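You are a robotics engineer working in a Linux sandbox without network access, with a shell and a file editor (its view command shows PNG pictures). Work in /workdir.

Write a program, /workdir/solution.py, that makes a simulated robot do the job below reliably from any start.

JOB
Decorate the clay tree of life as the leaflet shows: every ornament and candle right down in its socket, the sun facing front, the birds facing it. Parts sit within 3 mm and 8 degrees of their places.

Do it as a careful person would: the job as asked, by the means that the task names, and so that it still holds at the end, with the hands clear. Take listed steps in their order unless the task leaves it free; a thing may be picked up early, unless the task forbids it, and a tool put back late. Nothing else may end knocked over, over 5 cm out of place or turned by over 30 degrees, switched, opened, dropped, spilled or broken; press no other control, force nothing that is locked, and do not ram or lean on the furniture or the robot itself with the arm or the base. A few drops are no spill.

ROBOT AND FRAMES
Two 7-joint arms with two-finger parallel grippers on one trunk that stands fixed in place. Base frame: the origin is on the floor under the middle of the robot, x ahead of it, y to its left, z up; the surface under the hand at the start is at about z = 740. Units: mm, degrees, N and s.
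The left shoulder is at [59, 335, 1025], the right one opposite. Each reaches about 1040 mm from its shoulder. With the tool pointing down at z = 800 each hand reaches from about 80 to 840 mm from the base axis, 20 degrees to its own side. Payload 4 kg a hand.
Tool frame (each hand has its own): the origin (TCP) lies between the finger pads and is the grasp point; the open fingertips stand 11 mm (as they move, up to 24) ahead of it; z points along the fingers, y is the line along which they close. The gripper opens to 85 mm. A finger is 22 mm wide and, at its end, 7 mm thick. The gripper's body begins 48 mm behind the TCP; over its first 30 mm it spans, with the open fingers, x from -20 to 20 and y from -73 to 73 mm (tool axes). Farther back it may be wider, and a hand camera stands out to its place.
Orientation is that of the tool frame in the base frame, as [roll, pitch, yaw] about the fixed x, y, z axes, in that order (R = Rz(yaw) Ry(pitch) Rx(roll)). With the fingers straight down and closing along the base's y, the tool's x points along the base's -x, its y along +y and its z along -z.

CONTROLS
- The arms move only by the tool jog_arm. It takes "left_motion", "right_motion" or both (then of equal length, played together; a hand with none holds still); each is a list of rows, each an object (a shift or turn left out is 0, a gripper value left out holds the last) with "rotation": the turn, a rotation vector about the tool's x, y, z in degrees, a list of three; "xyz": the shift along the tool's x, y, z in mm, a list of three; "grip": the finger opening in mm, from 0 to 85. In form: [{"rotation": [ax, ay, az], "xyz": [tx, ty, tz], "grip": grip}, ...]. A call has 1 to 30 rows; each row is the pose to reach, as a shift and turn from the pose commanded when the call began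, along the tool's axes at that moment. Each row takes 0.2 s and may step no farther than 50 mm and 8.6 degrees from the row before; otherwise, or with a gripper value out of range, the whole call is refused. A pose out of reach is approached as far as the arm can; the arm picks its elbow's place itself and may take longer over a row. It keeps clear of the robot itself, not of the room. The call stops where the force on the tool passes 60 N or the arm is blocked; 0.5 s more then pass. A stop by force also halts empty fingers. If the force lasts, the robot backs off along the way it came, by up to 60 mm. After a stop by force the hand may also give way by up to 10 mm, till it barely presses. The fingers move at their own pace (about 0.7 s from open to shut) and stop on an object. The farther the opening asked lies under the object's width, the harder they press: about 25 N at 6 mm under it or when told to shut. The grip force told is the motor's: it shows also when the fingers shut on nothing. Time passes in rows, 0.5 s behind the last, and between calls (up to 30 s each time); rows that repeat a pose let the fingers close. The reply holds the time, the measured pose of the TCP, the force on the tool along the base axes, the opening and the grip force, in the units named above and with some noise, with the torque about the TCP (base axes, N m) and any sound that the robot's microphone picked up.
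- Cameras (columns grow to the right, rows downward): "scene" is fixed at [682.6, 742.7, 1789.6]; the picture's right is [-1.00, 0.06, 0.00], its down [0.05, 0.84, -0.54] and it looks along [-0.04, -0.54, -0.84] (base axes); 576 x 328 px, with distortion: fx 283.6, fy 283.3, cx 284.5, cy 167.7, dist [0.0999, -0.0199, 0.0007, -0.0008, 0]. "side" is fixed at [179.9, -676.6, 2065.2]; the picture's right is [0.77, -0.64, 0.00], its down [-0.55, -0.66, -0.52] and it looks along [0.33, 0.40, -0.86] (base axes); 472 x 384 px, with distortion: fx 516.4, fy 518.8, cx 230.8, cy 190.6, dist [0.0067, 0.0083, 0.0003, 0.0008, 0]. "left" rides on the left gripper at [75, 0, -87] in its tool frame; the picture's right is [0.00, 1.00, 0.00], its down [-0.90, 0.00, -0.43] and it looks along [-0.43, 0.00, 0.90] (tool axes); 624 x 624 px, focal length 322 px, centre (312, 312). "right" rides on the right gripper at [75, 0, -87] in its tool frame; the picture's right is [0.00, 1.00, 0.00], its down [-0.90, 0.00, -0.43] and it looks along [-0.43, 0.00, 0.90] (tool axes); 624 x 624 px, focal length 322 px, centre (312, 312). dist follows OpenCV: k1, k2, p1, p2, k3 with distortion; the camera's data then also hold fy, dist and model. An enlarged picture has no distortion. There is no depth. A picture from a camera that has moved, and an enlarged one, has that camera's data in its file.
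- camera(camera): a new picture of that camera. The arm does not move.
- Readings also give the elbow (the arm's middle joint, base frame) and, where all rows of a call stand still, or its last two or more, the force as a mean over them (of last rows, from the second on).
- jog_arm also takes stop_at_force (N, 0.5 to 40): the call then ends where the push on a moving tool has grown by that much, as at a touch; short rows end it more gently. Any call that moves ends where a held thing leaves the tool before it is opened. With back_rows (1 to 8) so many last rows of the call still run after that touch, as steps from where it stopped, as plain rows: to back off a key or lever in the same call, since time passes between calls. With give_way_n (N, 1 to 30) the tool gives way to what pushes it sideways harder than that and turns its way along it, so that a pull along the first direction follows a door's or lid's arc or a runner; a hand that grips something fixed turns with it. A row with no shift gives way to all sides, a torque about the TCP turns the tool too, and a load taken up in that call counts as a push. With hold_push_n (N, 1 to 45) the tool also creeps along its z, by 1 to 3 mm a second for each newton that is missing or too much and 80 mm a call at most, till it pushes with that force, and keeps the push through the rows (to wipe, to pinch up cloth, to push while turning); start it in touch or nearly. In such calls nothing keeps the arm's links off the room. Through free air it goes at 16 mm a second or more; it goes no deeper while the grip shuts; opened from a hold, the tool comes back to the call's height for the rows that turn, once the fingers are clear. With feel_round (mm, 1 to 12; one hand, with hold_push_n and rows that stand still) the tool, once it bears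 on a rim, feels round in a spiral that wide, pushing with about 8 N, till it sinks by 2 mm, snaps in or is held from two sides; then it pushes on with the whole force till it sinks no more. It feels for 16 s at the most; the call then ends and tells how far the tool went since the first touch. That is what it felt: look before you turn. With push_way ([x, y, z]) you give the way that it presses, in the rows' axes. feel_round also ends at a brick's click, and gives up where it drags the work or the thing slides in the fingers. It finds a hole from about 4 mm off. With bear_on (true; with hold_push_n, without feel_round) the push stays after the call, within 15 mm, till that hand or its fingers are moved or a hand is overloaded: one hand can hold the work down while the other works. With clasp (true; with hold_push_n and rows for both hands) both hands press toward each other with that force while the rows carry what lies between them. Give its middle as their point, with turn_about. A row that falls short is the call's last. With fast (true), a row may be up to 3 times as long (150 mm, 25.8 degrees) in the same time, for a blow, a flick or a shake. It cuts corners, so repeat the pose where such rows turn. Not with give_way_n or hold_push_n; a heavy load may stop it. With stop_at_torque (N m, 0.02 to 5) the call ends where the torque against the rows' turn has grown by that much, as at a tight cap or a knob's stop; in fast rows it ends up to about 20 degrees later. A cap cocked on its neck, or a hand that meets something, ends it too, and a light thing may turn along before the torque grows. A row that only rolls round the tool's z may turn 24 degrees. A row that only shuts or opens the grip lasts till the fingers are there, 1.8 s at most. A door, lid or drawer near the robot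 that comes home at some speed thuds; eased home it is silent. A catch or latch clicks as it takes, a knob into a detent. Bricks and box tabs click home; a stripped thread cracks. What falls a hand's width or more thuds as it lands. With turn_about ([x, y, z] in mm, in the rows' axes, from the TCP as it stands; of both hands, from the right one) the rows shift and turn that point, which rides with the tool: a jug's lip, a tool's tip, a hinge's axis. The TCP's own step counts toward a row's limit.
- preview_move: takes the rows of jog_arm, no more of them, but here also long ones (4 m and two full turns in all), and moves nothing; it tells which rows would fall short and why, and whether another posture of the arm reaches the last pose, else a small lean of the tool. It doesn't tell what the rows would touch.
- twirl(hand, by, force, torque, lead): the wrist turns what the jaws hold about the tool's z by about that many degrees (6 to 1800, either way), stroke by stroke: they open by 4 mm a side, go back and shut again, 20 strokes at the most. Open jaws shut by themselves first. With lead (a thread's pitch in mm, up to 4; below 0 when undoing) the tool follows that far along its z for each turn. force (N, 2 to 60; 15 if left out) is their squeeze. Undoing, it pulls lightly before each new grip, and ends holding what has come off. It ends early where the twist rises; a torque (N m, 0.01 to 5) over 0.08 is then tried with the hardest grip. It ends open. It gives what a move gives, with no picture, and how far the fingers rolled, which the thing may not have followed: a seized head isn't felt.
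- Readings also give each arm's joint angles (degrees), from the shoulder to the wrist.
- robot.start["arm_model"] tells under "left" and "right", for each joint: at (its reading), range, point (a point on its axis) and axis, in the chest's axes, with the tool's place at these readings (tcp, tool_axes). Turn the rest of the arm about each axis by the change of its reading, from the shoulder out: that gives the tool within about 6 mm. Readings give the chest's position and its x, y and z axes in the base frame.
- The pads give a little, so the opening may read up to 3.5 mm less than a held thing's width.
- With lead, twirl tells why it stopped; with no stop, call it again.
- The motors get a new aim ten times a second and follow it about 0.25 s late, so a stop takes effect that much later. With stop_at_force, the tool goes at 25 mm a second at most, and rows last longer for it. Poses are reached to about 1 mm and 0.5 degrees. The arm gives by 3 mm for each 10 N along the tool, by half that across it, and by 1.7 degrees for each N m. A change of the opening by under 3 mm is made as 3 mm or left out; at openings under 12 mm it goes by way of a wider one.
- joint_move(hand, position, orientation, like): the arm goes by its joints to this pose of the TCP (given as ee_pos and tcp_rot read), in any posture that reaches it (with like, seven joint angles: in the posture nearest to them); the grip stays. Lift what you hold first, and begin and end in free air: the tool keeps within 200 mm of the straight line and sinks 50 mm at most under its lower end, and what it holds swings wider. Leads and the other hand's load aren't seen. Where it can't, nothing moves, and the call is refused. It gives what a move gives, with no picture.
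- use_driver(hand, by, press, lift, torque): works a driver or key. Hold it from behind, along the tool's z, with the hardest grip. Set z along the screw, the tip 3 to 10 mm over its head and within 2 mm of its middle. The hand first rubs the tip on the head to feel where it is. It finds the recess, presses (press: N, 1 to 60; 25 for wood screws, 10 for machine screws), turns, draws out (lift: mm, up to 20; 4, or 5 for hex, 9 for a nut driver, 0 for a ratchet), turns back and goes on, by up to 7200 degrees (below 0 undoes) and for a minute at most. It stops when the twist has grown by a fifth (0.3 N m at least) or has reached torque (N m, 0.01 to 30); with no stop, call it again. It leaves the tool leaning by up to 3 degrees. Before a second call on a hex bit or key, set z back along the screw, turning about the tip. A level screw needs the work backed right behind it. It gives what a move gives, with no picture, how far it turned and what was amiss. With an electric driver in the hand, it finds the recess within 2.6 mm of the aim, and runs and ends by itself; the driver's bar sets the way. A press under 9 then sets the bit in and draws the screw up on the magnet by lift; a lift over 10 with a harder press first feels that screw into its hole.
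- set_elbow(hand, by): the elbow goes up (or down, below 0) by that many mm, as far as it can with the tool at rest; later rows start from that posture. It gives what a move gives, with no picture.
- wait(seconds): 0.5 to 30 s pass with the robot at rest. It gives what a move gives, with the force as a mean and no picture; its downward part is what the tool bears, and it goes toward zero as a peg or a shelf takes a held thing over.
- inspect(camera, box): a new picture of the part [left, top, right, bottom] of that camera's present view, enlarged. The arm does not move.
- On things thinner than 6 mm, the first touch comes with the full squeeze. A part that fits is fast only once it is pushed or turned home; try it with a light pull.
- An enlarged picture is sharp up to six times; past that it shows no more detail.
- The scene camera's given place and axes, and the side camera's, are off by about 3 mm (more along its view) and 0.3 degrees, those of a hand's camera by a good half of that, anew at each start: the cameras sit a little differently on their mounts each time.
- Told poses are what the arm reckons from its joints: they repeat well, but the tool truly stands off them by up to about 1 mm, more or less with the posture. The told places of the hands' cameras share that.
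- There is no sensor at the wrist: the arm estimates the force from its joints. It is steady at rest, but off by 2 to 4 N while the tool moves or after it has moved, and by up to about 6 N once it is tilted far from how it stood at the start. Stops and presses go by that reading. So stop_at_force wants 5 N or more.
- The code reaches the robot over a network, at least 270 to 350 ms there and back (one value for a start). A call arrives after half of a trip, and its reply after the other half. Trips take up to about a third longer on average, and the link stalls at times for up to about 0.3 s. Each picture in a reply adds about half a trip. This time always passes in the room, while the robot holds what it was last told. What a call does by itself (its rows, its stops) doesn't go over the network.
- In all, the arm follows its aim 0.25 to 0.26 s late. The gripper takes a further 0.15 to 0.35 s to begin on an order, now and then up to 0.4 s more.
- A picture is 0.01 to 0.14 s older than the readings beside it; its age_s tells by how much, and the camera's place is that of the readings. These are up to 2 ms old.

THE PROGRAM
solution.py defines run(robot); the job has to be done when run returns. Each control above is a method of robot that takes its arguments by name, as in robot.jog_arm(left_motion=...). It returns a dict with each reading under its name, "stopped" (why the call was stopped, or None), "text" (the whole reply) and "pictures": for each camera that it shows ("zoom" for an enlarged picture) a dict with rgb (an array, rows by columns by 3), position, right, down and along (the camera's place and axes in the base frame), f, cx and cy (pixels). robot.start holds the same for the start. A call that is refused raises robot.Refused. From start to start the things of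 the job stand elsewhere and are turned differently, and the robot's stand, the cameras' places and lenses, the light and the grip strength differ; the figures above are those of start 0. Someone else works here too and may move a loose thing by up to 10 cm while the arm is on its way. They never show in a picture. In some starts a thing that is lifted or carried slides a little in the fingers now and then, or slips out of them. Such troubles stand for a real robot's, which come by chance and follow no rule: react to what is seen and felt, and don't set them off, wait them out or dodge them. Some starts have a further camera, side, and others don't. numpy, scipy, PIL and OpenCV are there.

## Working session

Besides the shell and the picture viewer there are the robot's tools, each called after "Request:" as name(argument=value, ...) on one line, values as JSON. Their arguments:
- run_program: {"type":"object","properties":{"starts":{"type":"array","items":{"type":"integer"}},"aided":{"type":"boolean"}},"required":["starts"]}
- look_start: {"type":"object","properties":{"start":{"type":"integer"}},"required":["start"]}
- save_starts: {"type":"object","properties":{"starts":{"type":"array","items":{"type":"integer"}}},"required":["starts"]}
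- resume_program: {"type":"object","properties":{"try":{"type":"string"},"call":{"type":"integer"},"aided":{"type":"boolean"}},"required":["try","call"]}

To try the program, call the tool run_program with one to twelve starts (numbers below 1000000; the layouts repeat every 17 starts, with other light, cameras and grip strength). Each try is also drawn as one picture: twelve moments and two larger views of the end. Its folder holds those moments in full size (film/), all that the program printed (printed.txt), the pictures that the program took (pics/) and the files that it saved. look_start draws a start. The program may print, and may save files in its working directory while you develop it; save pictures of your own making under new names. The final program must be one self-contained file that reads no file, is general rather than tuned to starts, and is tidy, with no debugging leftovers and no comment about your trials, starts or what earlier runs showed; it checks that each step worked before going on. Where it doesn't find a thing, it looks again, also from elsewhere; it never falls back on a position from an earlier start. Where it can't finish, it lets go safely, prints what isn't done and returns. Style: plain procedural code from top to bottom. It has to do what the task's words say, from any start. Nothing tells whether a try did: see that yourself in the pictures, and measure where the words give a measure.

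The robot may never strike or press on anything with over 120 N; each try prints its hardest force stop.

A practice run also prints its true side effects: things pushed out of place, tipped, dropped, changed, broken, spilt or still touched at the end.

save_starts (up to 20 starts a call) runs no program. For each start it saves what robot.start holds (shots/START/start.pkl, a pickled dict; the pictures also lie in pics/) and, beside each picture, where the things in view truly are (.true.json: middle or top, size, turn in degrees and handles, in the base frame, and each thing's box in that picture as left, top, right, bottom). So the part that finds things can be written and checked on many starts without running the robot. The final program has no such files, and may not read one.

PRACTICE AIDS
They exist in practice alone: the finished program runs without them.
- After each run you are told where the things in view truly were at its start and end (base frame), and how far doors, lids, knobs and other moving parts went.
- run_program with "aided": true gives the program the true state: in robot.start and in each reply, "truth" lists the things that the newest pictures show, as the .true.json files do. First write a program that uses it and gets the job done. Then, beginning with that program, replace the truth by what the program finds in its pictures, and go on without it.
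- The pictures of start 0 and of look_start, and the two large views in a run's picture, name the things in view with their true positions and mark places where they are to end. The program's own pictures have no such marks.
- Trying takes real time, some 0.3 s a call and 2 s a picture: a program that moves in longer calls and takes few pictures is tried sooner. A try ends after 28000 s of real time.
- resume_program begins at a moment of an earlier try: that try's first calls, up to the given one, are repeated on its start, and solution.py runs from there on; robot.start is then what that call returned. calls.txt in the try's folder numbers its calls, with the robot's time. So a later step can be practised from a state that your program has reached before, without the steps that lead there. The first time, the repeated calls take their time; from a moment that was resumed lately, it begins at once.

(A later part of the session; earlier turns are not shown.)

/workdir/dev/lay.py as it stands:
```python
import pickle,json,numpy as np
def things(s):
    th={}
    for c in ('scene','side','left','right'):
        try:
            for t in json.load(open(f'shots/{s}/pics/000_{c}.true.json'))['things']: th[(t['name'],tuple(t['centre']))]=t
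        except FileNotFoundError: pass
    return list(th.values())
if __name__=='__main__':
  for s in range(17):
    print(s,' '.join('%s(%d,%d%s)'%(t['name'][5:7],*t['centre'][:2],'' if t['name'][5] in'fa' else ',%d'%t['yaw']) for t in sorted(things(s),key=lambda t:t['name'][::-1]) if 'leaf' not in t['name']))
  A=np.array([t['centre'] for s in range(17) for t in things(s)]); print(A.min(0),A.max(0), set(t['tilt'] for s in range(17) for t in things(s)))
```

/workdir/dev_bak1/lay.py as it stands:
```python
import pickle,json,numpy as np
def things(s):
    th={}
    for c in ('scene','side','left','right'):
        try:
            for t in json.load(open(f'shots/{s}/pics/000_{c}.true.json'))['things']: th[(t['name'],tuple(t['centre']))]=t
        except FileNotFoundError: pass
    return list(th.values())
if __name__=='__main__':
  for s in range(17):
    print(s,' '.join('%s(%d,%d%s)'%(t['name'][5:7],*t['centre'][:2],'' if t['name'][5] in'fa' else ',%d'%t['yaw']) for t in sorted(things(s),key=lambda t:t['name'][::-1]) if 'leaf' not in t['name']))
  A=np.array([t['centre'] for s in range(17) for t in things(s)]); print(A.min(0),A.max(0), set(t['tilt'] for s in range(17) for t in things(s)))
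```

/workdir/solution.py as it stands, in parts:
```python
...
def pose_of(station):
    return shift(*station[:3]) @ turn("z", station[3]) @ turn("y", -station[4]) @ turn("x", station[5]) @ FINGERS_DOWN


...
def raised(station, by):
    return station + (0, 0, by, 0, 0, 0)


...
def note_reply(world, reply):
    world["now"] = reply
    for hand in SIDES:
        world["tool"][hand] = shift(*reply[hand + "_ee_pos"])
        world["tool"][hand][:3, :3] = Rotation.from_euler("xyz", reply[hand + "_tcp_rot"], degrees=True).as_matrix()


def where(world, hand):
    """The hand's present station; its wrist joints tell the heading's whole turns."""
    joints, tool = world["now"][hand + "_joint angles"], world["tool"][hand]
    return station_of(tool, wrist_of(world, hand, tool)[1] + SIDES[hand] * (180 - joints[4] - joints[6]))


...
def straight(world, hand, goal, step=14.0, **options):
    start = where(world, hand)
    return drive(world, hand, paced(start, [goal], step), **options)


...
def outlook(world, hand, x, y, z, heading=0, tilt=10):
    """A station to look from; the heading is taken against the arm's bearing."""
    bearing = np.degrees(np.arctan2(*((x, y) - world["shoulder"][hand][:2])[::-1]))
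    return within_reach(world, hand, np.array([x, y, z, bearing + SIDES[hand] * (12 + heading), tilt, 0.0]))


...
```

```bash
cd /workdir && cat dev/p4.py; cat dev/foot.py; cat dev/build.sh; cat dev/lg.sh
```

```text
# ---------------------------------------------------------------- moving and looking

def note_reply(world, reply):
    world["now"] = reply
    for hand in SIDES:
        world["tool"][hand] = shift(*reply[hand + "_ee_pos"])
        world["tool"][hand][:3, :3] = Rotation.from_euler("xyz", reply[hand + "_tcp_rot"], degrees=True).as_matrix()


def where(world, hand):
    """The hand's present station; its wrist joints tell the heading's whole turns."""
    joints, tool = world["now"][hand + "_joint angles"], world["tool"][hand]
    return station_of(tool, wrist_of(world, hand, tool)[1] + SIDES[hand] * (180 - joints[4] - joints[6]))


def opening_of(world, hand):
    return world["now"][hand + "_grip_width"]


def rows_for(world, hand, stations):
    """The stations as rows; a turn of more than half a circle keeps its sense."""
    rows, last = [], np.zeros(3)
    for station in stations:
        move = inverse(world["tool"][hand]) @ pose_of(station)
        short = Rotation.from_matrix(move[:3, :3]).as_rotvec(degrees=True)
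        last = min(short, short * (1 - 360 / max(np.linalg.norm(short), 1e-9)), key=lambda spin: np.linalg.norm(spin - last))
        rows.append({"xyz": move[:3, 3].tolist(), "rotation": last.tolist()})
    return rows


def in_reach(world, hand, stations):
    """Asks the robot whether the hand can go through these stations."""
    stations = stations[::-int(np.ceil(len(stations) / 28))][::-1]
    try:
        return "fall short" not in world["robot"].preview_move(**{hand + "_motion": rows_for(world, hand, stations)})["text"]
    except world["robot"].Refused:
        return False


def drive(world, hand, stations, grip=None, **options):
    """Goes through the stations, one a row; tells whether the hand got there."""
    for first in range(0, len(stations), 22):
        batch = stations[first:first + 22]
        rows = rows_for(world, hand, batch)
        if grip is not None:
            rows[0]["grip"] = float(grip)
        try:
            note_reply(world, world["robot"].jog_arm(**{hand + "_motion": rows}, **options))
        except world["robot"].Refused:
            return False
        if world["now"]["stopped"] or np.linalg.norm(world["tool"][hand][:3, 3] - batch[-1][:3]) > 5:
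            return False
    return True


def straight(world, hand, goal, step=14.0, **options):
    start = where(world, hand)
    return drive(world, hand, paced(start, [goal], step), **options)


def set_fingers(world, hand, opening):
    note_reply(world, world["robot"].jog_arm(**{hand + "_motion": [{"grip": float(np.clip(opening, 0, 85))}]}))


def load_of(world, hand):
    """What this hand holds, or None; a part that has left the fingers is forgotten."""
    load = world["load"]
    if load and abs(opening_of(world, load["hand"]) - load["width"]) > 4.5:
        world["load"] = load = None
    return load if load and load["hand"] == hand else None


def travel(world, hand, goal, opening=None):
    """Takes the hand to a station by a way that is clear of everything; tells whether it got there."""
    start, load = where(world, hand), load_of(world, hand)
    shape = hand_shape(max(opening or 0, opening_of(world, hand)), load)
    for _, path in zip(range(8), routes(world, hand, start, goal, shape, obstacles(world))):
        # The robot can't preview nearly a full turn in one piece, so a long one is made in two legs.
        leg = path if abs(goal[3] - start[3]) < 240 else [station for station in path if abs(station[3] - start[3]) < 180]
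        if in_reach(world, hand, leg):
            return (drive(world, hand, paced(start, leg, 30 if load else 42), opening)
                    and (leg is path or travel(world, hand, goal, opening)))
    return False


def outlook(world, hand, x, y, z, heading=0, tilt=10):
    """A station to look from; the heading is taken against the arm's bearing."""
    bearing = np.degrees(np.arctan2(*((x, y) - world["shoulder"][hand][:2])[::-1]))
    return within_reach(world, hand, np.array([x, y, z, bearing + SIDES[hand] * (12 + heading), tilt, 0.0]))


def park(world, hand):
    goal = outlook(world, hand, 410, SIDES[hand] * 470, 1070)
    if np.abs(where(world, hand) - goal).max() < 5 or travel(world, hand, goal):
        return True
    here = where(world, hand)
    straight(world, hand, within_reach(world, hand, raised(here, 1070 - here[2])), 30)
    return straight(world, hand, goal, 30)


def picture(world, hand, point=None, half=None):
    """A picture from the hand: wide, or enlarged to half mm on each side of a point."""
    lens, tool = world["lens"][hand], world["tool"][hand]
    size = 2 * lens["centre"].min()
    middle, reach = lens["centre"] - (0, 0.135 * size), 0.365 * size
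    if point is not None:
        view = dict(lens, pose=tool @ lens["mount"])
        reach = np.clip(lens["f"] * half / max(depth(view, point), 50), size / 12, size / 2)
        middle = np.clip(project(view, point), reach, size - reach)
    corner = np.maximum(middle - reach, 0).astype(int)
    shot = world["robot"].inspect(camera=hand, box=np.r_[corner, corner + int(2 * reach)].tolist())["pictures"]["zoom"]
    world["tool"][hand] = told(shot) @ inverse(lens["mount"])
    return make_picture(shot, hand, world["tool"][hand], opening_of(world, hand), lens["offset"], lens["grey"])


def calibrate(world, hand, pics):
    """Learns from the first pictures how the camera sits and how it sees the table's grey."""
    lens = world["lens"][hand]
    lens["grey"], lens["offset"] = table_grey(pics), camera_offset(pics)
    for pic in pics:
        pic.update(pose=shift(*(pic["tool"][:3, :3] @ lens["offset"])) @ pic["pose"], grey=lens["grey"], maps={})


def tour(world, outlooks):
    """Wide pictures from each hand in turn: from where it parks, and from these places on its side."""
    pics = []
    for hand in sorted(SIDES, key=lambda hand: world["tool"][hand][2, 3]):
        park(world, hand)
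    for hand, side in SIDES.items():
        set_fingers(world, hand, 85)
        own = [picture(world, hand)]
        for x, y, *rest in outlooks:
            if travel(world, hand, outlook(world, hand, x, side * y, *rest)):
                own.append(picture(world, hand))
        park(world, hand)
        if not world["lens"][hand]["grey"].any():
            calibrate(world, hand, own)
        pics += own
    return pics


def check_seat(pics, tree, index, slack=1.0):
    """The part in this socket as the pictures show it, and whether it sits as it should."""
    kind, goal = SOCKETS[index][0], seat(tree, index)
    pics = [pic for pic in pics if in_view(pic, carry(goal, LOOKS[kind][1]))]
    pics = sorted(pics, key=lambda pic: depth(pic, goal[:3, 3]))[:4]
    best = None
    for up in (0, 5, 10, 16):
        pose, support = fit(pics, showing(kind, True), shift(z=up) @ goal, (0.5, 0.5, 4, 1.5, 1.5, 12), (4, 3, 2, 1.2), pivot=(0, 0, 12))
        score = (support + max([match(pic, kind, pose, True, 1, {})[0] for pic in pics] + [0])) / 2
        if best is None or score > best["score"] + 0.05:
            best = {"kind": kind, "pose": pose, "sunk": True, "score": score}
        if best["score"] > 0.7:
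            break
    if best["score"] < 0.45:
        return None, False
    off = inverse(goal) @ best["pose"]
    return best, max(off[2, 3] / 2.5, lean_of(off) / 6.5, abs(wrap(yaw_of(off), LOOKS[kind][2] or 1)) / 6) < slack


def survey(world):
    """Looks over the whole table and finds everything anew; where a thing is missing, also from elsewhere."""
    pics = []
    for outlooks in (((640, 400, 1050), (640, 130, 1050), (420, 140, 1070)),
                     ((560, 620, 1050, 20), (740, 300, 1040, 0, 25), (600, 250, 1050, 250), (600, 40, 1060, 150, 0))):
        pics += tour(world, outlooks)
        tree, support = find_tree(pics, world["filled"])
        if support < 0.5:
            continue
        leaflet, score = find_leaflet(pics)
        world.update(tree=tree, table=find_table(pics), racks=find_racks(pics), leaflet=leaflet if score > 0.3 else None)
        # A part that has passed a close look is only checked for having been disturbed since.
        seats = [check_seat(pics, tree, i, 1.6 if i in world["filled"] else 1.0) for i in range(len(SOCKETS))]
        world["filled"] = {i for i, (_, good) in enumerate(seats) if good}
        wanted = [kind for i, (kind, _, _) in enumerate(SOCKETS) if i not in world["filled"]]
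        parts = [part for part, good in seats if part and not good] + find_parts(world, pics, sorted(set(wanted)))
        world["parts"] = [part for i, part in enumerate(parts)
                          if sum(other["kind"] == part["kind"] for other in parts[:i]) < wanted.count(part["kind"])]
        world["holes"] = find_holes(pics, world["racks"], world["parts"])
        if len(world["parts"]) == len(wanted):
            break


# ---------------------------------------------------------------- taking and setting a part

def look_at_part(world, hand, part):
    """The part as it stands now, from a close picture; None if it is not where it was."""
    pic = picture(world, hand, head_of(part), 55)
    _, pose = match(pic, part["kind"], part["pose"], part["sunk"], 10, {})
    seen = settle([pic], part["kind"], pose, part["sunk"], (4, 3, 2, 1.2, 0.8))
    return seen if seen["score"] > 0.55 or seen["support"] > 0.6 else None


def let_go(world, hand, width):
    """Opens the fingers and draws them back."""
    set_fingers(world, hand, width + FINGER_ROOM)
    world["load"] = None
    here = where(world, hand)
    return drive(world, hand, paced(here, [backed(here, 25), within_reach(world, hand, backed(here, LOOK_BACK))], 14))


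def take(world, way):
    """Picks a part up; tells whether the hand holds it."""
    hand, part, width = way["hand"], way["part"], way["width"]
    park(world, next(other for other in SIDES if other != hand))
    if not travel(world, hand, within_reach(world, hand, backed(way["pick"], LOOK_BACK)), width + FINGER_ROOM):
        return False
    seen = look_at_part(world, hand, part)
    if seen is None:
        return False
    part.update(seen)
    pick = station_of(part["pose"] @ way["grip"], way["pick"][3])
    if clearance(obstacles(world, part), hand_shape(width + FINGER_ROOM), pick) < 1:
        return False
    if straight(world, hand, backed(pick, 45)) and straight(world, hand, pick, 5, stop_at_force=8):
        set_fingers(world, hand, width - 9)
        if -4.5 < opening_of(world, hand) - width < 3.5:
            held = inverse(world["tool"][hand]) @ part["pose"]
            held[1, 3] -= carry(held, (0, 0, GRIPS[part["kind"]][0]))[1]
            world["load"] = {"hand": hand, "kind": part["kind"], "held": held, "width": opening_of(world, hand)}
            world["parts"] = [other for other in world["parts"] if other is not part]
            return straight(world, hand, raised(where(world, hand), 26), 6) and load_of(world, hand) is not None
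    let_go(world, hand, width)
    return False


def look_in_hand(pic, load):
    """Brings the held part's pose up to date, since it may have slid; tells whether the picture shows it."""
    tool, pivot = pic["tool"], (0, 0, GRIPS[load["kind"]][0])

    def attempt(start, loose, reaches):
        pose, support = fit([pic], SHAPES[load["kind"]], tool @ start, loose, reaches, axes=tool[:3, :3], pivot=pivot)
        return inverse(tool) @ pose, support

    best, support = attempt(load["held"], (1.5, 0.6, 0.8, 1.5, 2, 2), (2.5, 1.5, 1, 0.6))
    if support < 0.82:
        middle = carry(load["held"], pivot)
        for pitch in (0, -12, 12, -25, 25):
            for sag in (0, 4, 9):
                start = shift(*(middle - sag * tool[2, :3])) @ turn("y", pitch) @ shift(*-middle) @ load["held"]
                pose, share = attempt(start, (4, 0.8, 4, 3, 10, 4), (4, 3, 2, 1.2, 0.8, 0.6))
                if share > support + 0.05:
                    best, support = pose, share
    if support > 0.45:
        load["held"] = best
    return support > 0.45


def in_hand(world):
    """The held part, where it is now."""
    load = world["load"]
    return {"kind": load["kind"], "pose": world["tool"][load["hand"]] @ load["held"]}


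def look_at_holder(world, pic, holder, goal, loose):
    """The pose of the goal's tree or hole as this picture shows it; None if it is not where it was."""
    blinds = [points for part in world["parts"] + [in_hand(world)] for _, points in placed(SHAPES[part["kind"]], part["pose"])]
    if "socket" in goal:
        shape, mouth = tree_shape(world["filled"]), SOCKETS[goal["socket"]][1]
        blinds += worn(holder, world["filled"])
    else:
        shape, mouth = hole_shape(world["load"]["kind"] == "candle"), (0, 0, 0)
    holder, support = fit([pic], shape, holder, loose, (4, 2.5, 1.5, 1), blinds, pivot=mouth)
    return holder if support > 0.45 else None


def lower_into_hole(world, hand, kind):
    """Feels the peg into the hole that it hovers over; tells whether it went in."""
    start = where(world, hand)
    close = raised(start, 2 - HOVER)
    if not drive(world, hand, between(start, close, 2.0) + between(close, raised(start, -HOVER - 6), 0.7), stop_at_force=6):
        return False
    here = where(world, hand)
    drive(world, hand, between(here, raised(here, start[2] - HOVER - sink(kind) + 1 - here[2]), 1.5), stop_at_force=6)
    return True


def set_in_hole(world, goal, place):
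    """Carries the held part to a socket or a rack's hole and sets it in; gives the holder's pose, or None."""
    load = world["load"]
    hand, kind = load["hand"], load["kind"]
    holder = world["tree"] if "socket" in goal else goal["hole"]
    in_holder = inverse(holder) @ goal["pose"]

    def over(height):
        return station_of(shift(z=sink(kind) + height) @ holder @ in_holder @ inverse(load["held"]), place[3])

    def has_room():
        return clearance(obstacles(world), hand_shape(load["width"] + FINGER_ROOM), over(-sink(kind))) > 0

    if not travel(world, hand, within_reach(world, hand, over(45))):
        return None
    pic = picture(world, hand)
    if not look_in_hand(pic, load):
        return None
    holder = look_at_holder(world, pic, holder, goal, (2, 2, 1 if "socket" in goal else 0.2, 0.15, 0.15, 0.5))
    if holder is None or not has_room() or not straight(world, hand, over(HOVER + 6), 10):
        return None
    for _ in range(4):
        pic = picture(world, hand, carry(world["tool"][hand] @ load["held"], (0, 0, 8)), 48)
        if not load_of(world, hand) or not look_in_hand(pic, load):
            break
        holder = look_at_holder(world, pic, holder, goal, (0.6, 0.6, 0.2, 0.05, 0.05, 0.1))
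        if holder is None or not has_room() or not straight(world, hand, over(HOVER), 4):
            break
        if lower_into_hole(world, hand, kind):
            let_go(world, hand, load["width"])
            return holder
        straight(world, hand, raised(where(world, hand), 8), 3)
    straight(world, hand, within_reach(world, hand, raised(where(world, hand), 25)), 8)
    return None


def lay_down(world, place):
    """Lays the held part on the table; tells whether it is there."""
    load = world["load"]
    if not travel(world, load["hand"], raised(place, 30)) or not straight(world, load["hand"], raised(place, 8), 8):
        return False
    straight(world, load["hand"], raised(place, 0.5), 1.2, stop_at_force=6)
    return let_go(world, load["hand"], load["width"])


def deliver(world, goals):
    """Sets the held part at the one of these goals that suits its grip best; tells whether it is there."""
    load = world["load"]
    hand, things, rated = load["hand"], obstacles(world), {}
    heading = where(world, hand)[3]
    options = [(cost + 0.012 * abs(place[3] - heading), place, goal) for goal in goals
               for cost, place in stations_for(world, hand, goal["pose"] @ inverse(load["held"]), load["width"], things, rated)]
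    if not options:
        return False
    _, place, goal = min(options, key=lambda option: option[0])
    if "socket" in goal:
        tree = set_in_hole(world, goal, place)
        if tree is None or not check_seat([picture(world, hand, carry(goal["pose"], (0, 0, 25)), 60)], tree, goal["socket"])[1]:
            return False
        world["filled"].add(goal["socket"])
        return True
    rests = set_in_hole(world, goal, place) is not None if "hole" in goal else lay_down(world, place)
    if rests:
        world["parts"].append({"kind": load["kind"], "pose": goal["pose"], "sunk": "hole" in goal, "score": 1.0})
    return rests


def holding(world):
    return any(load_of(world, hand) for hand in SIDES)


def put_away(world):
    """Frees the hand: the part goes into a rack or onto the table. Tells whether the hand is free."""
    for rests in (rack_goals, rack_goals, table_goals, table_goals):
        if holding(world):
            deliver(world, rests(world, in_hand(world)))
    return not holding(world)


def fill(world, index):
    """Brings a part to this socket, if need be by way of a rest; tells whether it sits there."""
    for _ in range(3):
        way = plan(world, index)
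        if way is None:
            return False
        direct = "socket" in way["goal"]
        goals = socket_goals(world, index) if direct else [way["goal"]]
        if not take(world, way) or not (deliver(world, goals) or holding(world) and deliver(world, goals)):
            world["failed"].append(way["pick"])
            return False
        if direct:
            return True
    return False


def next_socket(world, tries):
    """The next empty socket in the leaflet's order; a row is worked from one end to the other."""
    rows = [number for number, step in enumerate(STEPS) for _ in step]
    empty = [i for i in range(len(SOCKETS)) if i not in world["filled"] and tries[i] < 7]
    return min(empty, key=lambda i: (tries[i] >= 5, rows[i], seat(world["tree"], i)[1, 3] * (-1) ** (rows[i] + 1)), default=None)


def run(robot):
    world = {"robot": robot, "tool": {}, "lens": {}, "shoulder": {}, "tree": None, "table": None, "leaflet": None,
             "racks": [], "holes": [], "parts": [], "filled": set(), "load": None, "failed": []}
    note_reply(world, robot.start)
    for hand in SIDES:
        shot = robot.start["pictures"][hand]
        world["shoulder"][hand] = np.add(robot.start["chest position"], robot.start["arm_model"][hand]["point"][1])
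        world["lens"][hand] = {"mount": inverse(world["tool"][hand]) @ told(shot), "f": shot["f"], "offset": np.zeros(3),
                               "centre": np.array([shot["cx"], shot["cy"]]), "grey": np.zeros(2)}
    survey(world)
    if world["tree"] is None:
        print("Nothing is done: the tree was not found.")
        return
    tries = [0] * len(SOCKETS)
    while (index := next_socket(world, tries)) is not None:
        tries[index] += 1
        done = fill(world, index)
        if not put_away(world):
            break
        if not done or next_socket(world, tries) is None:
            survey(world)
    for hand in SIDES:
        park(world, hand)
    left_out = [kind for i, (kind, _, _) in enumerate(SOCKETS) if i not in world["filled"]]
    print("Not in place: " + ", ".join(left_out) if left_out else "Every ornament and candle is in its socket.")


# ======== dev logging
import time as _t, pickle as _pk, traceback as _tb
_log=open('log.txt','w'); _n=[0]; _W={}
def _L(*a):
    print(*a,file=_log); _log.flush()
def _f(x):
    if isinstance(x,np.ndarray):
        if x.shape==(4,4): return 'T(%.1f %.1f %.1f y%.1f l%.1f)'%(*x[:3,3],yaw_of(x),lean_of(x))
        return '['+' '.join('%.1f'%v for v in x.ravel()[:8])+']'
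    if isinstance(x,(float,np.floating)): return '%.2f'%x
    if isinstance(x,dict):
        if 'robot' in x: return ''
        if 'rgb' in x: return 'pic%d'%x.get('n',-1)
        if 'grip' in x: return 'way(%s %s w%.0f c%.1f pick%s to %s)'%(x['hand'],x['part']['kind'],x['width'],x['cost'],_f(x['pick']),_f(x['goal']))
        if 'held' in x: return '%s held %s'%(x['kind'],_f(x['held']))
        if 'pose' in x and 'kind' not in x: return 'socket%d'%x['socket'] if 'socket' in x else ('rack' if 'hole' in x else 'table')+_f(x['pose'])
        if 'kind' in x: return '%s %s sunk%d sc%.2f'%(x['kind'],_f(x['pose']),x['sunk'],x['score'])
        return '{}'
    if isinstance(x,(list,tuple)): return '('+', '.join(_f(v) for v in x[:4])+(' ..%d'%len(x) if len(x)>4 else '')+')'
    return str(x)
_depth=[0]
def _wrap(name,pre=False):
    if name not in globals(): return
    f=globals()[name]
    def g(*a,**k):
        if pre: _L(' '*_depth[0]+'>',name,*map(_f,a))
        _depth[0]+=1
        try: r=f(*a,**k)
        finally: _depth[0]-=1
        if name=='check_seat' and len(a[0])>1 and (r[0] is None or r[1] and r[0]['score']>.7): return r
        _L(' '*_depth[0]+name,*([] if pre else map(_f,a)),'->',_f(r))
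        if name=='survey':
            w=a[0]; _L('  tree',_f(w['tree']),'racks',_f(w['racks']),'leaflet',_f(w['leaflet']),'holes',len(w['holes']),'filled',w['filled'],[ (h,_f(l['offset'])) for h,l in w['lens'].items()])
            for p in w['parts']: _L('   ',_f(p))
            _pk.dump({k:v for k,v in w.items() if k not in('robot','now')},open('world%d.pkl'%_n[0],'wb'))
        return r
    globals()[name]=g
for _x in 'survey fill take set_in_hole lay_down'.split(): _wrap(_x,True)
for _x in 'look_at_part look_in_hand look_at_holder lower_into_hole check_seat travel'.split(): _wrap(_x)
_fit=fit
def fit(pics,shape,pose,loose,reaches,*a,**k):
    r=_fit(pics,shape,pose,loose,reaches,*a,**k)
    import sys
    who=sys._getframe(1).f_code.co_name
    if who in('attempt','look_at_holder') and len(pics)==1: _L(' '*_depth[0]+'  fit',who,'d',_f(r[0][:3,3]-pose[:3,3]),'rot',_f(Rotation.from_matrix(r[0][:3,:3]@pose[:3,:3].T).as_rotvec(degrees=True)),'sup %.2f'%r[1])
    return r
_picture=picture
def picture(world,*a):
    p=_picture(world,*a); p['n']=_n[0]; _n[0]+=1
    _pk.dump({k:(v.astype(np.uint8) if k in('rgb','free') else v) for k,v in p.items() if k!='maps'}|{'world':{k:v for k,v in world.items() if k not in('robot','now')},'truth':_W.get('truth')},open('p%03d.pkl'%p['n'],'wb'))
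    return p
class _R:
    def __init__(s,r): s.r=r; s.start=r.start; s.Refused=r.Refused; s.c=0
    def __getattr__(s,n):
        def g(**k):
            s.c+=1
            try: r=getattr(s.r,n)(**k)
            except s.Refused as e: _L('   !! refused',n,str(e)[:300]); raise
            if 'truth' in r: _W['truth']=r['truth']
            if n=='preview_move' and 'short' in r['text']: _L('   !! preview',r['text'][:260])
            if n=='jog_arm':
                h='left' if 'left_motion' in k else 'right'; m=k[h+'_motion']
                if r['stopped'] or 'stop_at_force' in k or 'xyz' not in m[0] or 'sound' in r['text'] or 'short' in r['text']:
                    _L(' '*_depth[0]+'  #%d t%.0f jog'%(s.c,r['t']),len(m),_f(np.array(r[h+'_ee_pos'])),'F',_f(np.array(r[h+'_contact_force'])),'w',r[h+'_grip_width'],'gf',r[h+'_grip_force'],r['stopped'] or '',*[l for l in r['text'].split('\n') if 'sound' in l or 'short' in l])
            return r
        return g
_run=run
def run(robot):
    t=_t.process_time()
    try: _run(_R(robot))
    except Exception: _L(_tb.format_exc()); print(_tb.format_exc()[-600:])
    if _W.get('truth'): _L('truth',len(_W['truth']))
    _L('cpu',round(_t.process_time()-t))
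cd /workdir; cat dev/p[0-9].py > solution.py; [ "$1" = final ] || cat dev/foot.py >> solution.py; python3 -c "import solution"
# terse log: only the unusual events
for d in /workdir/runs/$1*; do echo "== $(basename $d)"; grep -E '> take|> survey|!!|False|None|Trace|Error|File|stop|sound|short|cpu' $d/log.txt | grep -v "travel.*True\|survey -> None\|fill -> False\|set_in_hole -> None" | sed -E 's/ +/ /g; s/pick\[.*\] to/to/; s/\(pic[^)]*\)//; s/T\([^)]*\) ([0-9]+) ->/\1/; s/F \[[^]]*\]//; s/stopped in row/stop/; s/\((left|right) hand\)//' | cut -c1-${2:-125} | awk '/> take/{t=$0; if ($0 ~ /rack|table/) {print; t=""}; next} /> survey/{if(s++)printf "[survey]\n"; next} {if(t!=""&&$0!~/cpu/){print t; t=""} print}'; done
```

```bash
cd /workdir && ls runs | tail -12; d=$(ls -d runs/014*5*|head -1); echo $d; grep -n "> take" $d/log.txt | head; cat dev/t4.py; cat dev/lib.py
```

```text
013_start0
013_start3
013_start5
013_start7
014_start1
014_start13
014_start2
014_start4
014_start5
014_start6
014_start8
014_start9
runs/014_start5
34: > take  way(left leaf w7 c0.5 pick[622.7 366.6 799.5 279.4 22.3 0.6] to socket4)
59: > take  way(left yellow flower w36 c0.4 pick[495.4 269.9 790.3 58.6 21.8 0.2] to socket2)
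83: > take  way(left apple w28 c0.2 pick[833.9 514.5 788.3 37.6 22.0 0.2] to socket0)
107: > take  way(right apple w28 c0.1 pick[791.8 -78.2 788.4 -301.0 21.8 0.1] to socket1)
144: > take  way(right apple w28 c41.7 pick[845.7 -50.8 769.2 -154.2 -28.0 -0.0] to tableT(700.0 -393.9 744.1 y90.0 l73.0))
155: > take  way(right apple w28 c4.8 pick[700.0 -349.2 763.2 -270.0 -51.0 0.0] to socket1)
179: > take  way(right yellow flower w36 c0.4 pick[743.4 -140.6 790.1 -16.4 21.8 0.1] to socket3)
316: > take  way(right yellow flower w36 c0.7 pick[742.9 -142.9 790.1 -335.8 22.1 0.2] to socket3)
340: > take  way(right leaf w7 c2.4 pick[522.2 -97.9 799.5 -296.1 21.7 0.5] to socket5)
364: > take  way(right leaf w7 c0.6 pick[649.6 -157.6 799.5 -287.5 21.8 -0.1] to socket11)
from lib import *
for s in sys.argv[1:]:
    w=pickle.load(open(f'dev/w{s}.pkl' if s.isdigit() else s,'rb')); w.update({'candle holes':[p['pose'][:2,3] for p in w['parts'] if p['kind']=='candle']},failed=[],filled=set(),shoulder={'left':np.array([59,335,1025.]),'right':np.array([59,-335,1025.])})
    print(s,w['tree'][:2,3],round(yaw_of(w['tree']))); out=[]; t0=time.time(); tries=[0]*17
    while (index:=next_socket(w,tries)) is not None:
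        kind=SOCKETS[index][0]; tries[index]+=2; y=plan(w,index)
        if y is None: out.append(kind+' NONE'); tries[index]=9; continue
        g=y['goal']; w['parts']=[p for p in w['parts'] if p is not y['part']]
        th=lean_of(y['grip']@FINGERS_DOWN)
        if y['cost']>6 or 'socket' not in g: out.append('%s:%s c%.0f t%.0f w%.0f%s'%(kind[:3],y['hand'][0],y['cost'],th,y['width'],'' if 'socket' in g else ' ->rack' if 'rack' in g else ' ->table'))
        if 'socket' in g: w['filled'].add(index)
        else: w['parts'].append(dict(kind=kind,pose=g['pose'],sunk='rack' in g))
    print('  ',' | '.join(out),round(time.time()-t0))
import sys,pickle,time,glob; sys.path.insert(0,'/workdir/dev')
for f in sorted(glob.glob('/workdir/dev/p[0-9].py')): exec(compile(open(f).read(),f,'exec'))
from lay import things
def toolof(r,h):
    T=shift(*r[h+'_ee_pos']); T[:3,:3]=Rotation.from_euler('xyz',r[h+'_tcp_rot'],degrees=True).as_matrix(); return T
def draw(pic,shape,T,im=None,col=(0,255,255)):
    if im is None: im=np.ascontiguousarray(pic['rgb'][:,:,::-1]).astype(np.uint8)
    _,px,_,_=outline(pic,placed(shape,T),[])
    for p in px: cv2.circle(im,(int(p[0]*16),int(p[1]*16)),12,col,-1,cv2.LINE_AA,4)
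    return im
def surveypics(s,cal=True):
    o=pickle.load(open(f'/workdir/runs/008_start{s}/out.pkl','rb')); out=[]
    for hand in('left','right'):
        st=pickle.load(open(f'/workdir/shots/{s}/start.pkl','rb')); mount=inverse(toolof(st,hand))@told(st['pictures'][hand])
        mk=lambda off,g:[make_picture(P,h,told(P)@inverse(mount),r[h+'_grip_width'],off,g) for h,r,P in o if h==hand]
        pics=mk(np.zeros(3),(0,0)); g=table_grey(pics); off=camera_offset(pics) if cal else np.zeros(3)
        out+=mk(off,g)
    return out
def lp(run,n):
    d=glob.glob('/workdir/runs/%03d_*'%run)[0] if isinstance(run,int) else '/workdir/runs/'+run
    p=pickle.load(open(d+'/p%03d.pkl'%n,'rb')); p['rgb']=p['rgb'].astype(np.float32); p['free']=p['free'].astype(np.float32); p['maps']={}
    if n<8:
        w=pickle.load(open(sorted(glob.glob(d+'/world*.pkl'),key=lambda f:int(f.split('world')[1][:-4]))[0],'rb')); l=w['lens'][p['hand']]; p['world']=w
        p.update(pose=shift(*(p['tool'][:3,:3]@l['offset']))@p['pose'],grey=l['grey'])
    return p
def bgr(p): return np.ascontiguousarray(p['rgb'][:,:,::-1]).astype(np.uint8)
def sheet(I,cols=4,s=.75,name='dev/a.png'):
    I=list(I)+[np.zeros_like(I[0])]*(-len(I)%cols)
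    cv2.imwrite(name,cv2.resize(np.vstack([np.hstack(I[i:i+cols]) for i in range(0,len(I),cols)]),None,fx=s,fy=s,interpolation=cv2.INTER_AREA))
np.set_printoptions(suppress=True,precision=2,linewidth=200)
```

```bash
cd /workdir && python3 -c "
import pickle,numpy as np
s=pickle.load(open('shots/0/start.pkl','rb'))
for h in ('left','right'):
    m=s['arm_model'][h]
    print(h)
    for k,v in m.items(): print(' ',k,np.round(np.array(v),3).tolist() if not isinstance(v,str) else v)
"
```

```text
left
  at [-12.09, 26.31, -40.34, 85.15, 17.26, 74.83, 150.11]
  range [[-175.0, 175.0], [-126.0, 126.0], [-175.0, 175.0], [2.0, 145.0], [-175.0, 175.0], [-117.0, 117.0], [-175.0, 175.0]]
  point [[60.0, 330.0, -128.4], [58.9, 335.3, 0.0], [148.7, 361.0, 188.6], [237.3, 375.0, 379.0], [409.2, 269.4, 326.5], [497.9, 218.4, 298.9], [497.9, 218.1, 131.4]]
  axis [[0.0, 0.0, -1.0], [-0.209, 0.978, 0.0], [0.433, 0.093, 0.896], [0.408, 0.867, -0.287], [0.838, -0.48, -0.261], [0.497, 0.868, -0.0], [0.001, -0.001, -1.0]]Traceback (most recent call last):
    return bound(*args, **kwds)
numpy._core._exceptions._UFuncOutputCastingError: Cannot cast ufunc 'multiply' output from dtype('float64') to dtype('bool') with casting rule 'same_kind'

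During handling of the above exception, another exception occurred:

Traceback (most recent call last):
  File "<string>", line 7, in <module>
    for k,v in m.items(): print(' ',k,np.round(np.array(v),3).tolist() if not isinstance(v,str) else v)
                                      ~~~~~~~~^^^^^^^^^^^^^^^
numpy._core._exceptions._UFuncOutputCastingError: Cannot cast ufunc 'multiply' output from dtype('float64') to dtype('bool') with casting rule 'same_kind'
```

```bash
cd /workdir && sed -n '140,215p' runs/014_start5/log.txt | grep -v "fit " | cut -c1-330; python3 -c "
import pickle,numpy as np
s=pickle.load(open('shots/0/start.pkl','rb'))
for h in ('left','right'):
    m=s['arm_model'][h]
    print(h)
    for k,v in m.items(): print(' ',k,v)
"; ls runs/014_start5 | grep -v pkl; head -5 runs/014_start5/calls.txt
```

```text
    bird T(671.7 506.5 746.0 y-81.6 l0.1) sunk1 sc0.75
    bird T(560.7 -185.6 745.8 y-115.1 l0.1) sunk1 sc0.73
    pink flower T(513.3 -271.3 741.2 y-133.7 l62.1) sunk0 sc0.71
> fill  1
 > take  way(right apple w28 c41.7 pick[845.7 -50.8 769.2 -154.2 -28.0 -0.0] to tableT(700.0 -393.9 744.1 y90.0 l73.0))
  travel  right [816.1 -65.1 831.0 -154.2 -28.0 -0.0] 42.50 -> True
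  look_at_part  right apple T(823.6 -61.5 741.0 y25.9 l72.0) sunk0 sc0.85 -> apple T(822.0 -58.6 741.5 y25.0 l73.1) sunk0 sc0.94
    #134 t261 jog 13 [844.3 -47.7 768.9] F [0.4 -0.9 -2.0] w 42.8 gf 0.1 
    #135 t264 jog 1 [844.4 -47.7 769.3] F [0.4 -0.4 0.4] w 28.1 gf 30.9 
 take -> True
 > lay_down  [700.0 -369.0 771.9 -89.7 -27.2 0.1]
  travel  right [700.0 -369.0 801.9 -89.7 -27.2 0.1] -> True
    #140 t276 jog 10 [700.1 -368.9 773.2] F [-1.0 1.3 -2.2] w 28.1 gf 30.4 
    #141 t277 jog 1 [700.2 -368.9 773.0] F [-1.2 1.0 -2.2] w 41.5 gf 0.0 
 lay_down -> True
 > take  way(right apple w28 c4.8 pick[700.0 -349.2 763.2 -270.0 -51.0 0.0] to socket1)
  travel  right [700.0 -294.8 807.2 -270.0 -51.0 0.0] 42.50 -> True
  look_at_part  right apple T(700.0 -393.9 744.1 y90.0 l73.0) sunk0 sc1.00 -> apple T(703.4 -395.4 741.9 y93.8 l72.3) sunk0 sc0.93
    #148 t295 jog 12 [700.5 -349.5 762.6] F [3.4 1.0 0.9] w 42.0 gf 0.2 
    #149 t298 jog 1 [700.7 -350.7 763.4] F [2.5 -0.9 2.1] w 27.6 gf 30.5 
 take -> True
 > set_in_hole  socket1 [565.3 87.7 842.7 -309.9 22.1 -0.2]
  travel  right [565.3 87.7 903.7 -309.9 22.1 -0.2] -> True
  look_in_hand pic31 apple held T(13.0 0.1 50.2 y179.8 l157.6) -> True
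  look_at_holder  pic31 T(634.7 125.0 739.5 y-90.0 l0.0) socket1 (2, 2, 1, 0.15 ..6) -> T(636.1 126.1 740.1 y-90.1 l0.1)
  look_in_hand pic32 apple held T(13.3 0.1 49.8 y179.7 l157.8) -> True
  look_at_holder  pic32 T(636.1 126.1 740.1 y-90.1 l0.1) socket1 (0.60, 0.60, 0.20, 0.05 ..6) -> T(636.1 125.9 740.0 y-90.1 l0.1)
     #158 t316 jog 14 [565.7 88.2 855.0] F [-1.4 -0.1 -2.2] w 27.6 gf 30.7 
     #159 t318 jog 7 [565.8 88.5 845.5] F [0.0 0.3 -1.1] w 27.6 gf 30.9 
  lower_into_hole  right apple -> True
    #160 t320 jog 1 [565.8 88.6 845.7] F [-0.1 0.3 -0.8] w 42.0 gf 0.0 
 set_in_hole -> T(636.1 125.9 740.0 y-90.1 l0.1)
 check_seat (pic33) T(636.1 125.9 740.0 y-90.1 l0.1) 1 -> (apple T(571.0 94.1 793.5 y-87.9 l0.6) sunk1 sc0.93, True)
fill -> True
> fill  3
 > take  way(right yellow flower w36 c0.4 pick[743.4 -140.6 790.1 -16.4 21.8 0.1] to socket3)
   !! preview right hand would fall short: row 26, 27 (row 26: joint 6, 7 at its end (1 is at the shoulder); short by 8.0 mm and 7.0 degrees; another posture of the arm reaches the last pose)
   !! preview right hand would fall short: row 27 (row 27: joint 6, 7 at its end (1 is at the shoulder); short by 4.0 mm and 2.0 degrees; another posture of the arm reaches the last pose)
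   !! preview right hand would fall short: row 1, 2, 3, 4, 5, 6, 7, 8, 9, 10, 11, 12, 13, 14, 15, 16, 17, 18, 19, 20 (row 1: joint 7 at its end (1 is at the shoulder); short by 6.0 mm and 6.0 degrees; another posture of the arm reaches the last pose)
   !! preview right hand would fall short: row 2, 3, 4, 5, 6, 7, 8, 9, 10, 11, 12, 13, 14, 15, 16, 17, 18, 19, 20, 21, 22, 23 (row 2: joint 7 at its end (1 is at the shoulder); short by 4.0 mm and 6.0 degrees; another posture of the arm reaches the last pose)
   !! preview right hand would fall short: row 2, 3, 4, 5, 6, 7, 8, 9, 10, 11, 12, 13, 14, 15, 16, 17, 18, 19, 20, 21, 22, 23 (row 2: joint 7 at its end (1 is at the shoulder); short by 8.0 mm and 6.0 degrees; another posture of the arm reaches the last pose)
   !! preview right hand would fall short: row 1, 2, 3, 4, 5, 6, 7, 8, 9, 10, 11, 12, 13, 14, 15, 16, 17, 18, 19, 20, 21 (row 1: joint 7 at its end (1 is at the shoulder); short by 3.0 mm and 3.0 degrees; another posture of the arm reaches the last pose)
   !! preview right hand would fall short: row 1, 2, 3, 4, 5, 6, 7, 8, 9, 10, 11, 12, 13, 14, 15, 16, 17, 18, 19, 20, 21 (row 1: joint 7 at its end (1 is at the shoulder); short by 4.0 mm and 3.0 degrees; another posture of the arm reaches the last pose)
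   !! preview right hand would fall short: row 2, 3, 4, 5, 6, 7, 8, 9, 10, 11, 12, 13, 14, 15, 16, 17, 18, 19, 20, 21, 22 (row 2: joint 7 at its end (1 is at the shoulder); short by 11.0 mm and 4.0 degrees; another posture of the arm reaches the last pose)
   !! preview right hand would fall short: row 1, 2, 3, 4, 5, 6, 7, 8, 9, 10, 11, 12, 13, 14, 15, 16, 17, 18, 19, 20, 21, 22, 23, 24 (row 1: joint 7 at its end (1 is at the shoulder); short by 23.0 mm and 0.0 degrees; another posture of the arm reaches the last pose)
   !! preview right hand would fall short: row 1, 2, 3, 4, 5, 6, 7, 8, 9, 10, 11, 12, 13, 14, 15, 16, 17, 18, 19, 20, 21, 22, 23, 24 (row 1: joint 7 at its end (1 is at the shoulder); short by 23.0 mm and 0.0 degrees; another posture of the arm reaches the last pose)
   travel  right [718.5 -133.4 855.1 -16.4 21.8 0.1] 50.50 -> False
  travel  right [718.5 -133.4 855.1 -16.4 21.8 0.1] 50.50 -> False
 take -> False
fill -> False
> survey 
   !! preview right hand would fall short: row 1, 2, 3, 4, 5, 6, 7, 8, 9, 10, 11, 12, 13, 14, 15, 16, 17 (row 1: joint 7 at its end (1 is at the shoulder); short by 24.0 mm and 5.0 degrees; another posture of the arm reaches the last pose)
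   !! preview right hand would fall short: row 1, 2, 3, 4, 5, 6, 7, 8, 9, 10, 11, 12, 13, 14, 15, 16, 17, 18, 19, 20, 21, 22, 23 (row 1: joint 7 at its end (1 is at the shoulder); short by 22.0 mm and 0.0 degrees; another posture of the arm reaches the last pose)
   !! preview right hand would fall short: row 1, 2, 3, 4, 5, 6, 7, 8, 9, 10, 11, 12, 13, 14, 15, 16, 17, 18, 19, 20, 21, 22, 23, 24, 25 (row 1: joint 7 at its end (1 is at the shoulder); short by 8.0 mm and 0.0 degrees; another posture of the arm reaches the last pose)
   !! preview right hand would fall short: row 1, 2, 3, 4, 5, 6, 7, 8, 9, 10, 11, 12, 13, 14, 15, 16, 17, 18, 19, 20, 21, 22, 23, 24 (row 1: joint 7 at its end (1 is at the shoulder); short by 22.0 mm and 0.0 degrees; another posture of the arm reaches the last pose)
   !! preview right hand would fall short: row 1, 2, 3, 4, 5, 6, 7, 8, 9, 10, 11, 12, 13, 14, 15, 16, 17, 18, 19, 20, 21, 22, 23, 24, 25 (row 1: joint 7 at its end (1 is at the shoulder); short by 22.0 mm and 0.0 degrees; another posture of the arm reaches the last pose)
   !! preview right hand would fall short: row 1, 2, 3, 4, 5, 6, 7, 8, 9, 10, 11, 12, 13, 14, 15, 16, 17, 18, 19, 20, 21, 22, 23, 24, 25 (row 1: joint 7 at its end (1 is at the shoulder); short by 8.0 mm and 0.0 degrees; another posture of the arm reaches the last pose)
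   !! preview right hand would fall short: row 1, 2, 3, 4, 5, 6, 7, 8, 9, 10, 11, 12, 13, 14, 15, 16, 17, 18, 19, 20, 21, 22, 23, 24, 25, 26 (row 1: joint 7 at its end (1 is at the shoulder); short by 22.0 mm and 0.0 degrees; another posture of the arm reaches the last pose
   !! preview right hand would fall short: row 1, 2, 3, 4, 5, 6, 7, 8, 9, 10, 11, 12, 13, 14, 15, 16, 17, 18, 19, 20, 21, 22, 23, 24, 25 (row 1: joint 7 at its end (1 is at the shoulder); short by 22.0 mm and 0.0 degrees; another posture of the arm reaches the last pose)
 travel  right [410.0 -470.0 1070.0 -33.1 10.0 0.0] -> False
   #184 t340 jog 9 [650.4 -56.0 924.3] F [-0.1 -0.3 -2.3] w 51.1 gf 0.1  right hand out of reach, approached as far as the arm can: row 2 (row 2: joint 7 at its end (1 is at the shoulder); short by 6.0 mm and 0.0 degrees)
   #185 t341 jog 20 [645.1 -64.8 925.6] F [0.8 1.1 0.0] w 51.1 gf 0.1  right hand out of reach, approached as far as the arm can: row 2 (row 2: joint 7 at its end (1 is at the shoulder); short by 12.0 mm and 3.0 degrees)
   #186 t342 jog 1 [411.3 470.2 1070.6] F [2.5 -1.0 2.8] w 85.2 gf 0.1 
 travel  left [640.0 400.0 1050.0 18.4 10.0 0.0] -> True
 travel  left [640.0 130.0 1050.0 -7.5 10.0 0.0] -> True
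 travel  left [420.0 140.0 1070.0 -16.4 10.0 0.0] -> True
 travel  left [410.0 470.0 1070.0 33.0 10.0 0.0] -> True
   #199 t358 jog 1 [645.0 -64.6 925.8] F [0.1 0.2 -0.4] w 85.2 gf 0.1 
   !! preview right hand would fall short: row 1, 2, 3, 4, 5, 6, 7, 8, 9, 10, 11, 12, 13, 14, 15, 16, 17, 18 (row 1: joint 7 at its end (1 is at the shoulder); short by 18.0 mm and 6.0 degrees; another posture of the arm reaches the last pose)
   !! preview right hand would fall short: row 1, 2, 3, 4, 5, 6, 7, 8, 9, 10, 11, 12, 13, 14, 15, 16, 17, 18, 19, 20, 21, 22, 23 (row 1: joint 7 at its end (1 is at the shoulder); short by 21.0 mm and 0.0 degrees; another posture of the arm reaches the last pose)
   !! preview right hand would fall short: row 1, 2, 3, 4, 5, 6, 7, 8, 9, 10, 11, 12, 13, 14, 15, 16, 17, 18, 19, 20, 21, 22, 23 (row 1: joint 7 at its end (1 is at the shoulder); short by 21.0 mm and 0.0 degrees; another posture of the arm reaches the last pose)
   !! preview right hand would fall short: row 1, 2, 3, 4, 5, 6, 7, 8, 9, 10, 11, 12, 13, 14, 15, 16, 17, 18, 19, 20, 21, 22, 23 (row 1: joint 7 at its end (1 is at the shoulder); short by 22.0 mm and 0.0 degrees; another posture of the arm reaches the last pose)
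left
  at [-12.09, 26.31, -40.34, 85.15, 17.26, 74.83, 150.11]
  range [[-175.0, 175.0], [-126.0, 126.0], [-175.0, 175.0], [2.0, 145.0], [-175.0, 175.0], [-117.0, 117.0], [-175.0, 175.0]]
  point [[60.0, 330.0, -128.4], [58.9, 335.3, 0.0], [148.7, 361.0, 188.6], [237.3, 375.0, 379.0], [409.2, 269.4, 326.5], [497.9, 218.4, 298.9], [497.9, 218.1, 131.4]]
  axis [[0.0, 0.0, -1.0], [-0.2094, 0.9778, 0.0], [0.4333, 0.0928, 0.8964], [0.4078, 0.8668, -0.2869], [0.8375, -0.4803, -0.2608], [0.4974, 0.8675, -0.0004], [0.0006, -0.0008, -1.0]]
  slides [False, False, False, False, False, False, False]
  tcp [498.0, 218.0, -10.6]
  tool_axes [[-1.0, -0.0011, -0.0006], [-0.0011, 1.0, -0.0008], [0.0006, -0.0008, -1.0]]
right
  at [-4.44, 14.69, -36.91, 79.44, 8.75, 88.76, 148.22]
  range [[-175.0, 175.0], [-126.0, 126.0], [-175.0, 175.0], [2.0, 145.0], [-175.0, 175.0], [-117.0, 117.0], [-175.0, 175.0]]
  point [[60.0, -330.0, -128.4], [59.6, -335.4, 0.0], [112.3, -345.8, 203.5], [162.2, -344.6, 408.0], [336.1, -229.6, 404.3], [426.0, -173.7, 402.0], [425.8, -173.5, 234.5]]
  axis [[0.0, 0.0, 1.0], [0.0774, 0.997, 0.0], [-0.2528, 0.0196, -0.9673], [-0.5173, 0.8421, 0.1523], [-0.8501, -0.5262, 0.0221], [-0.5263, 0.8503, 0.0002], [0.0005, 0.0001, 1.0]]
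  slides [False, False, False, False, False, False, False]
  tcp [425.8, -173.6, 92.5]
  tool_axes [[-1.0, 0.0004, 0.0005], [0.0004, 1.0, -0.0001], [-0.0005, -0.0001, -1.0]]
calls.txt
film
film.png
log.txt
pics
printed.txt
solution.py
1 0.2 s preview_move
2 3.4 s jog_arm
3 3.8 s preview_move
4 6.6 s jog_arm
5 7.7 s jog_arm
```

```bash
cd /workdir && sed -n '140,186p' runs/014_start5/calls.txt | tr '\n' ';'; cp solution.py /tmp/sol_keep.py; cat dev/p[0-9].py > solution.py; cat >> solution.py <<'EOF'

def run(robot):
    world = {"robot": robot, "tool": {}, "lens": {}, "shoulder": {}, "tree": None, "table": None, "leaflet": None,
             "racks": [], "holes": [], "parts": [], "filled": set(), "load": None, "failed": []}
    note_reply(world, robot.start)
    world["shoulder"]={'left':np.array([59,335,1025.]),'right':np.array([59,-335,1025.])}
    def show(t): print(t, np.round(where(world,'right')), world['now']['right_joint angles'], world['now']['right_elbow'], world['now']['t'])
    show('start')
    print(world['now']['left_joint angles'])
    here=where(world,'right')
    print(straight(world,'right',raised(here,1100-here[2]),30)); show('up')
    goal=pose_of(outlook(world,'right',410,-470,1100))
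    try:
        r=robot.joint_move(hand='right',position=goal[:3,3].tolist(),orientation=Rotation.from_matrix(goal[:3,:3]).as_euler('xyz',degrees=True).tolist(),like=world['now']['left_joint angles'])
        note_reply(world,r); show('jm'); print(r['text'][:600])
    except robot.Refused as e: print('refused',e)
EOF
```

```text
140 275.9 s jog_arm;141 277.3 s jog_arm;142 280.7 s jog_arm;143 281.3 s preview_move;144 286.8 s jog_arm;145 289.5 s jog_arm;146 289.9 s inspect;147 292.2 s jog_arm;148 295.4 s jog_arm;149 298.0 s jog_arm;150 300.4 s jog_arm;151 300.8 s preview_move;152 306.1 s jog_arm;153 307.1 s jog_arm;154 307.5 s inspect;155 309.8 s jog_arm;156 310.1 s inspect;157 312.2 s jog_arm;158 315.9 s jog_arm;159 318.1 s jog_arm;160 319.5 s jog_arm;161 322.2 s jog_arm;162 322.5 s inspect;163 323.8 s preview_move;164 324.2 s preview_move;165 324.6 s preview_move;166 330.0 s jog_arm;167 332.7 s jog_arm;168 333.1 s preview_move;169 333.5 s preview_move;170 333.8 s preview_move;171 334.2 s preview_move;172 334.6 s preview_move;173 334.9 s preview_move;174 335.3 s preview_move;175 335.6 s preview_move;176 336.0 s preview_move;177 336.3 s preview_move;178 336.7 s preview_move;179 337.0 s preview_move;180 337.4 s preview_move;181 337.8 s preview_move;182 338.1 s preview_move;183 338.5 s preview_move;184 339.7 s jog_arm;185 341.0 s jog_arm;186 342.0 s jog_arm;
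```

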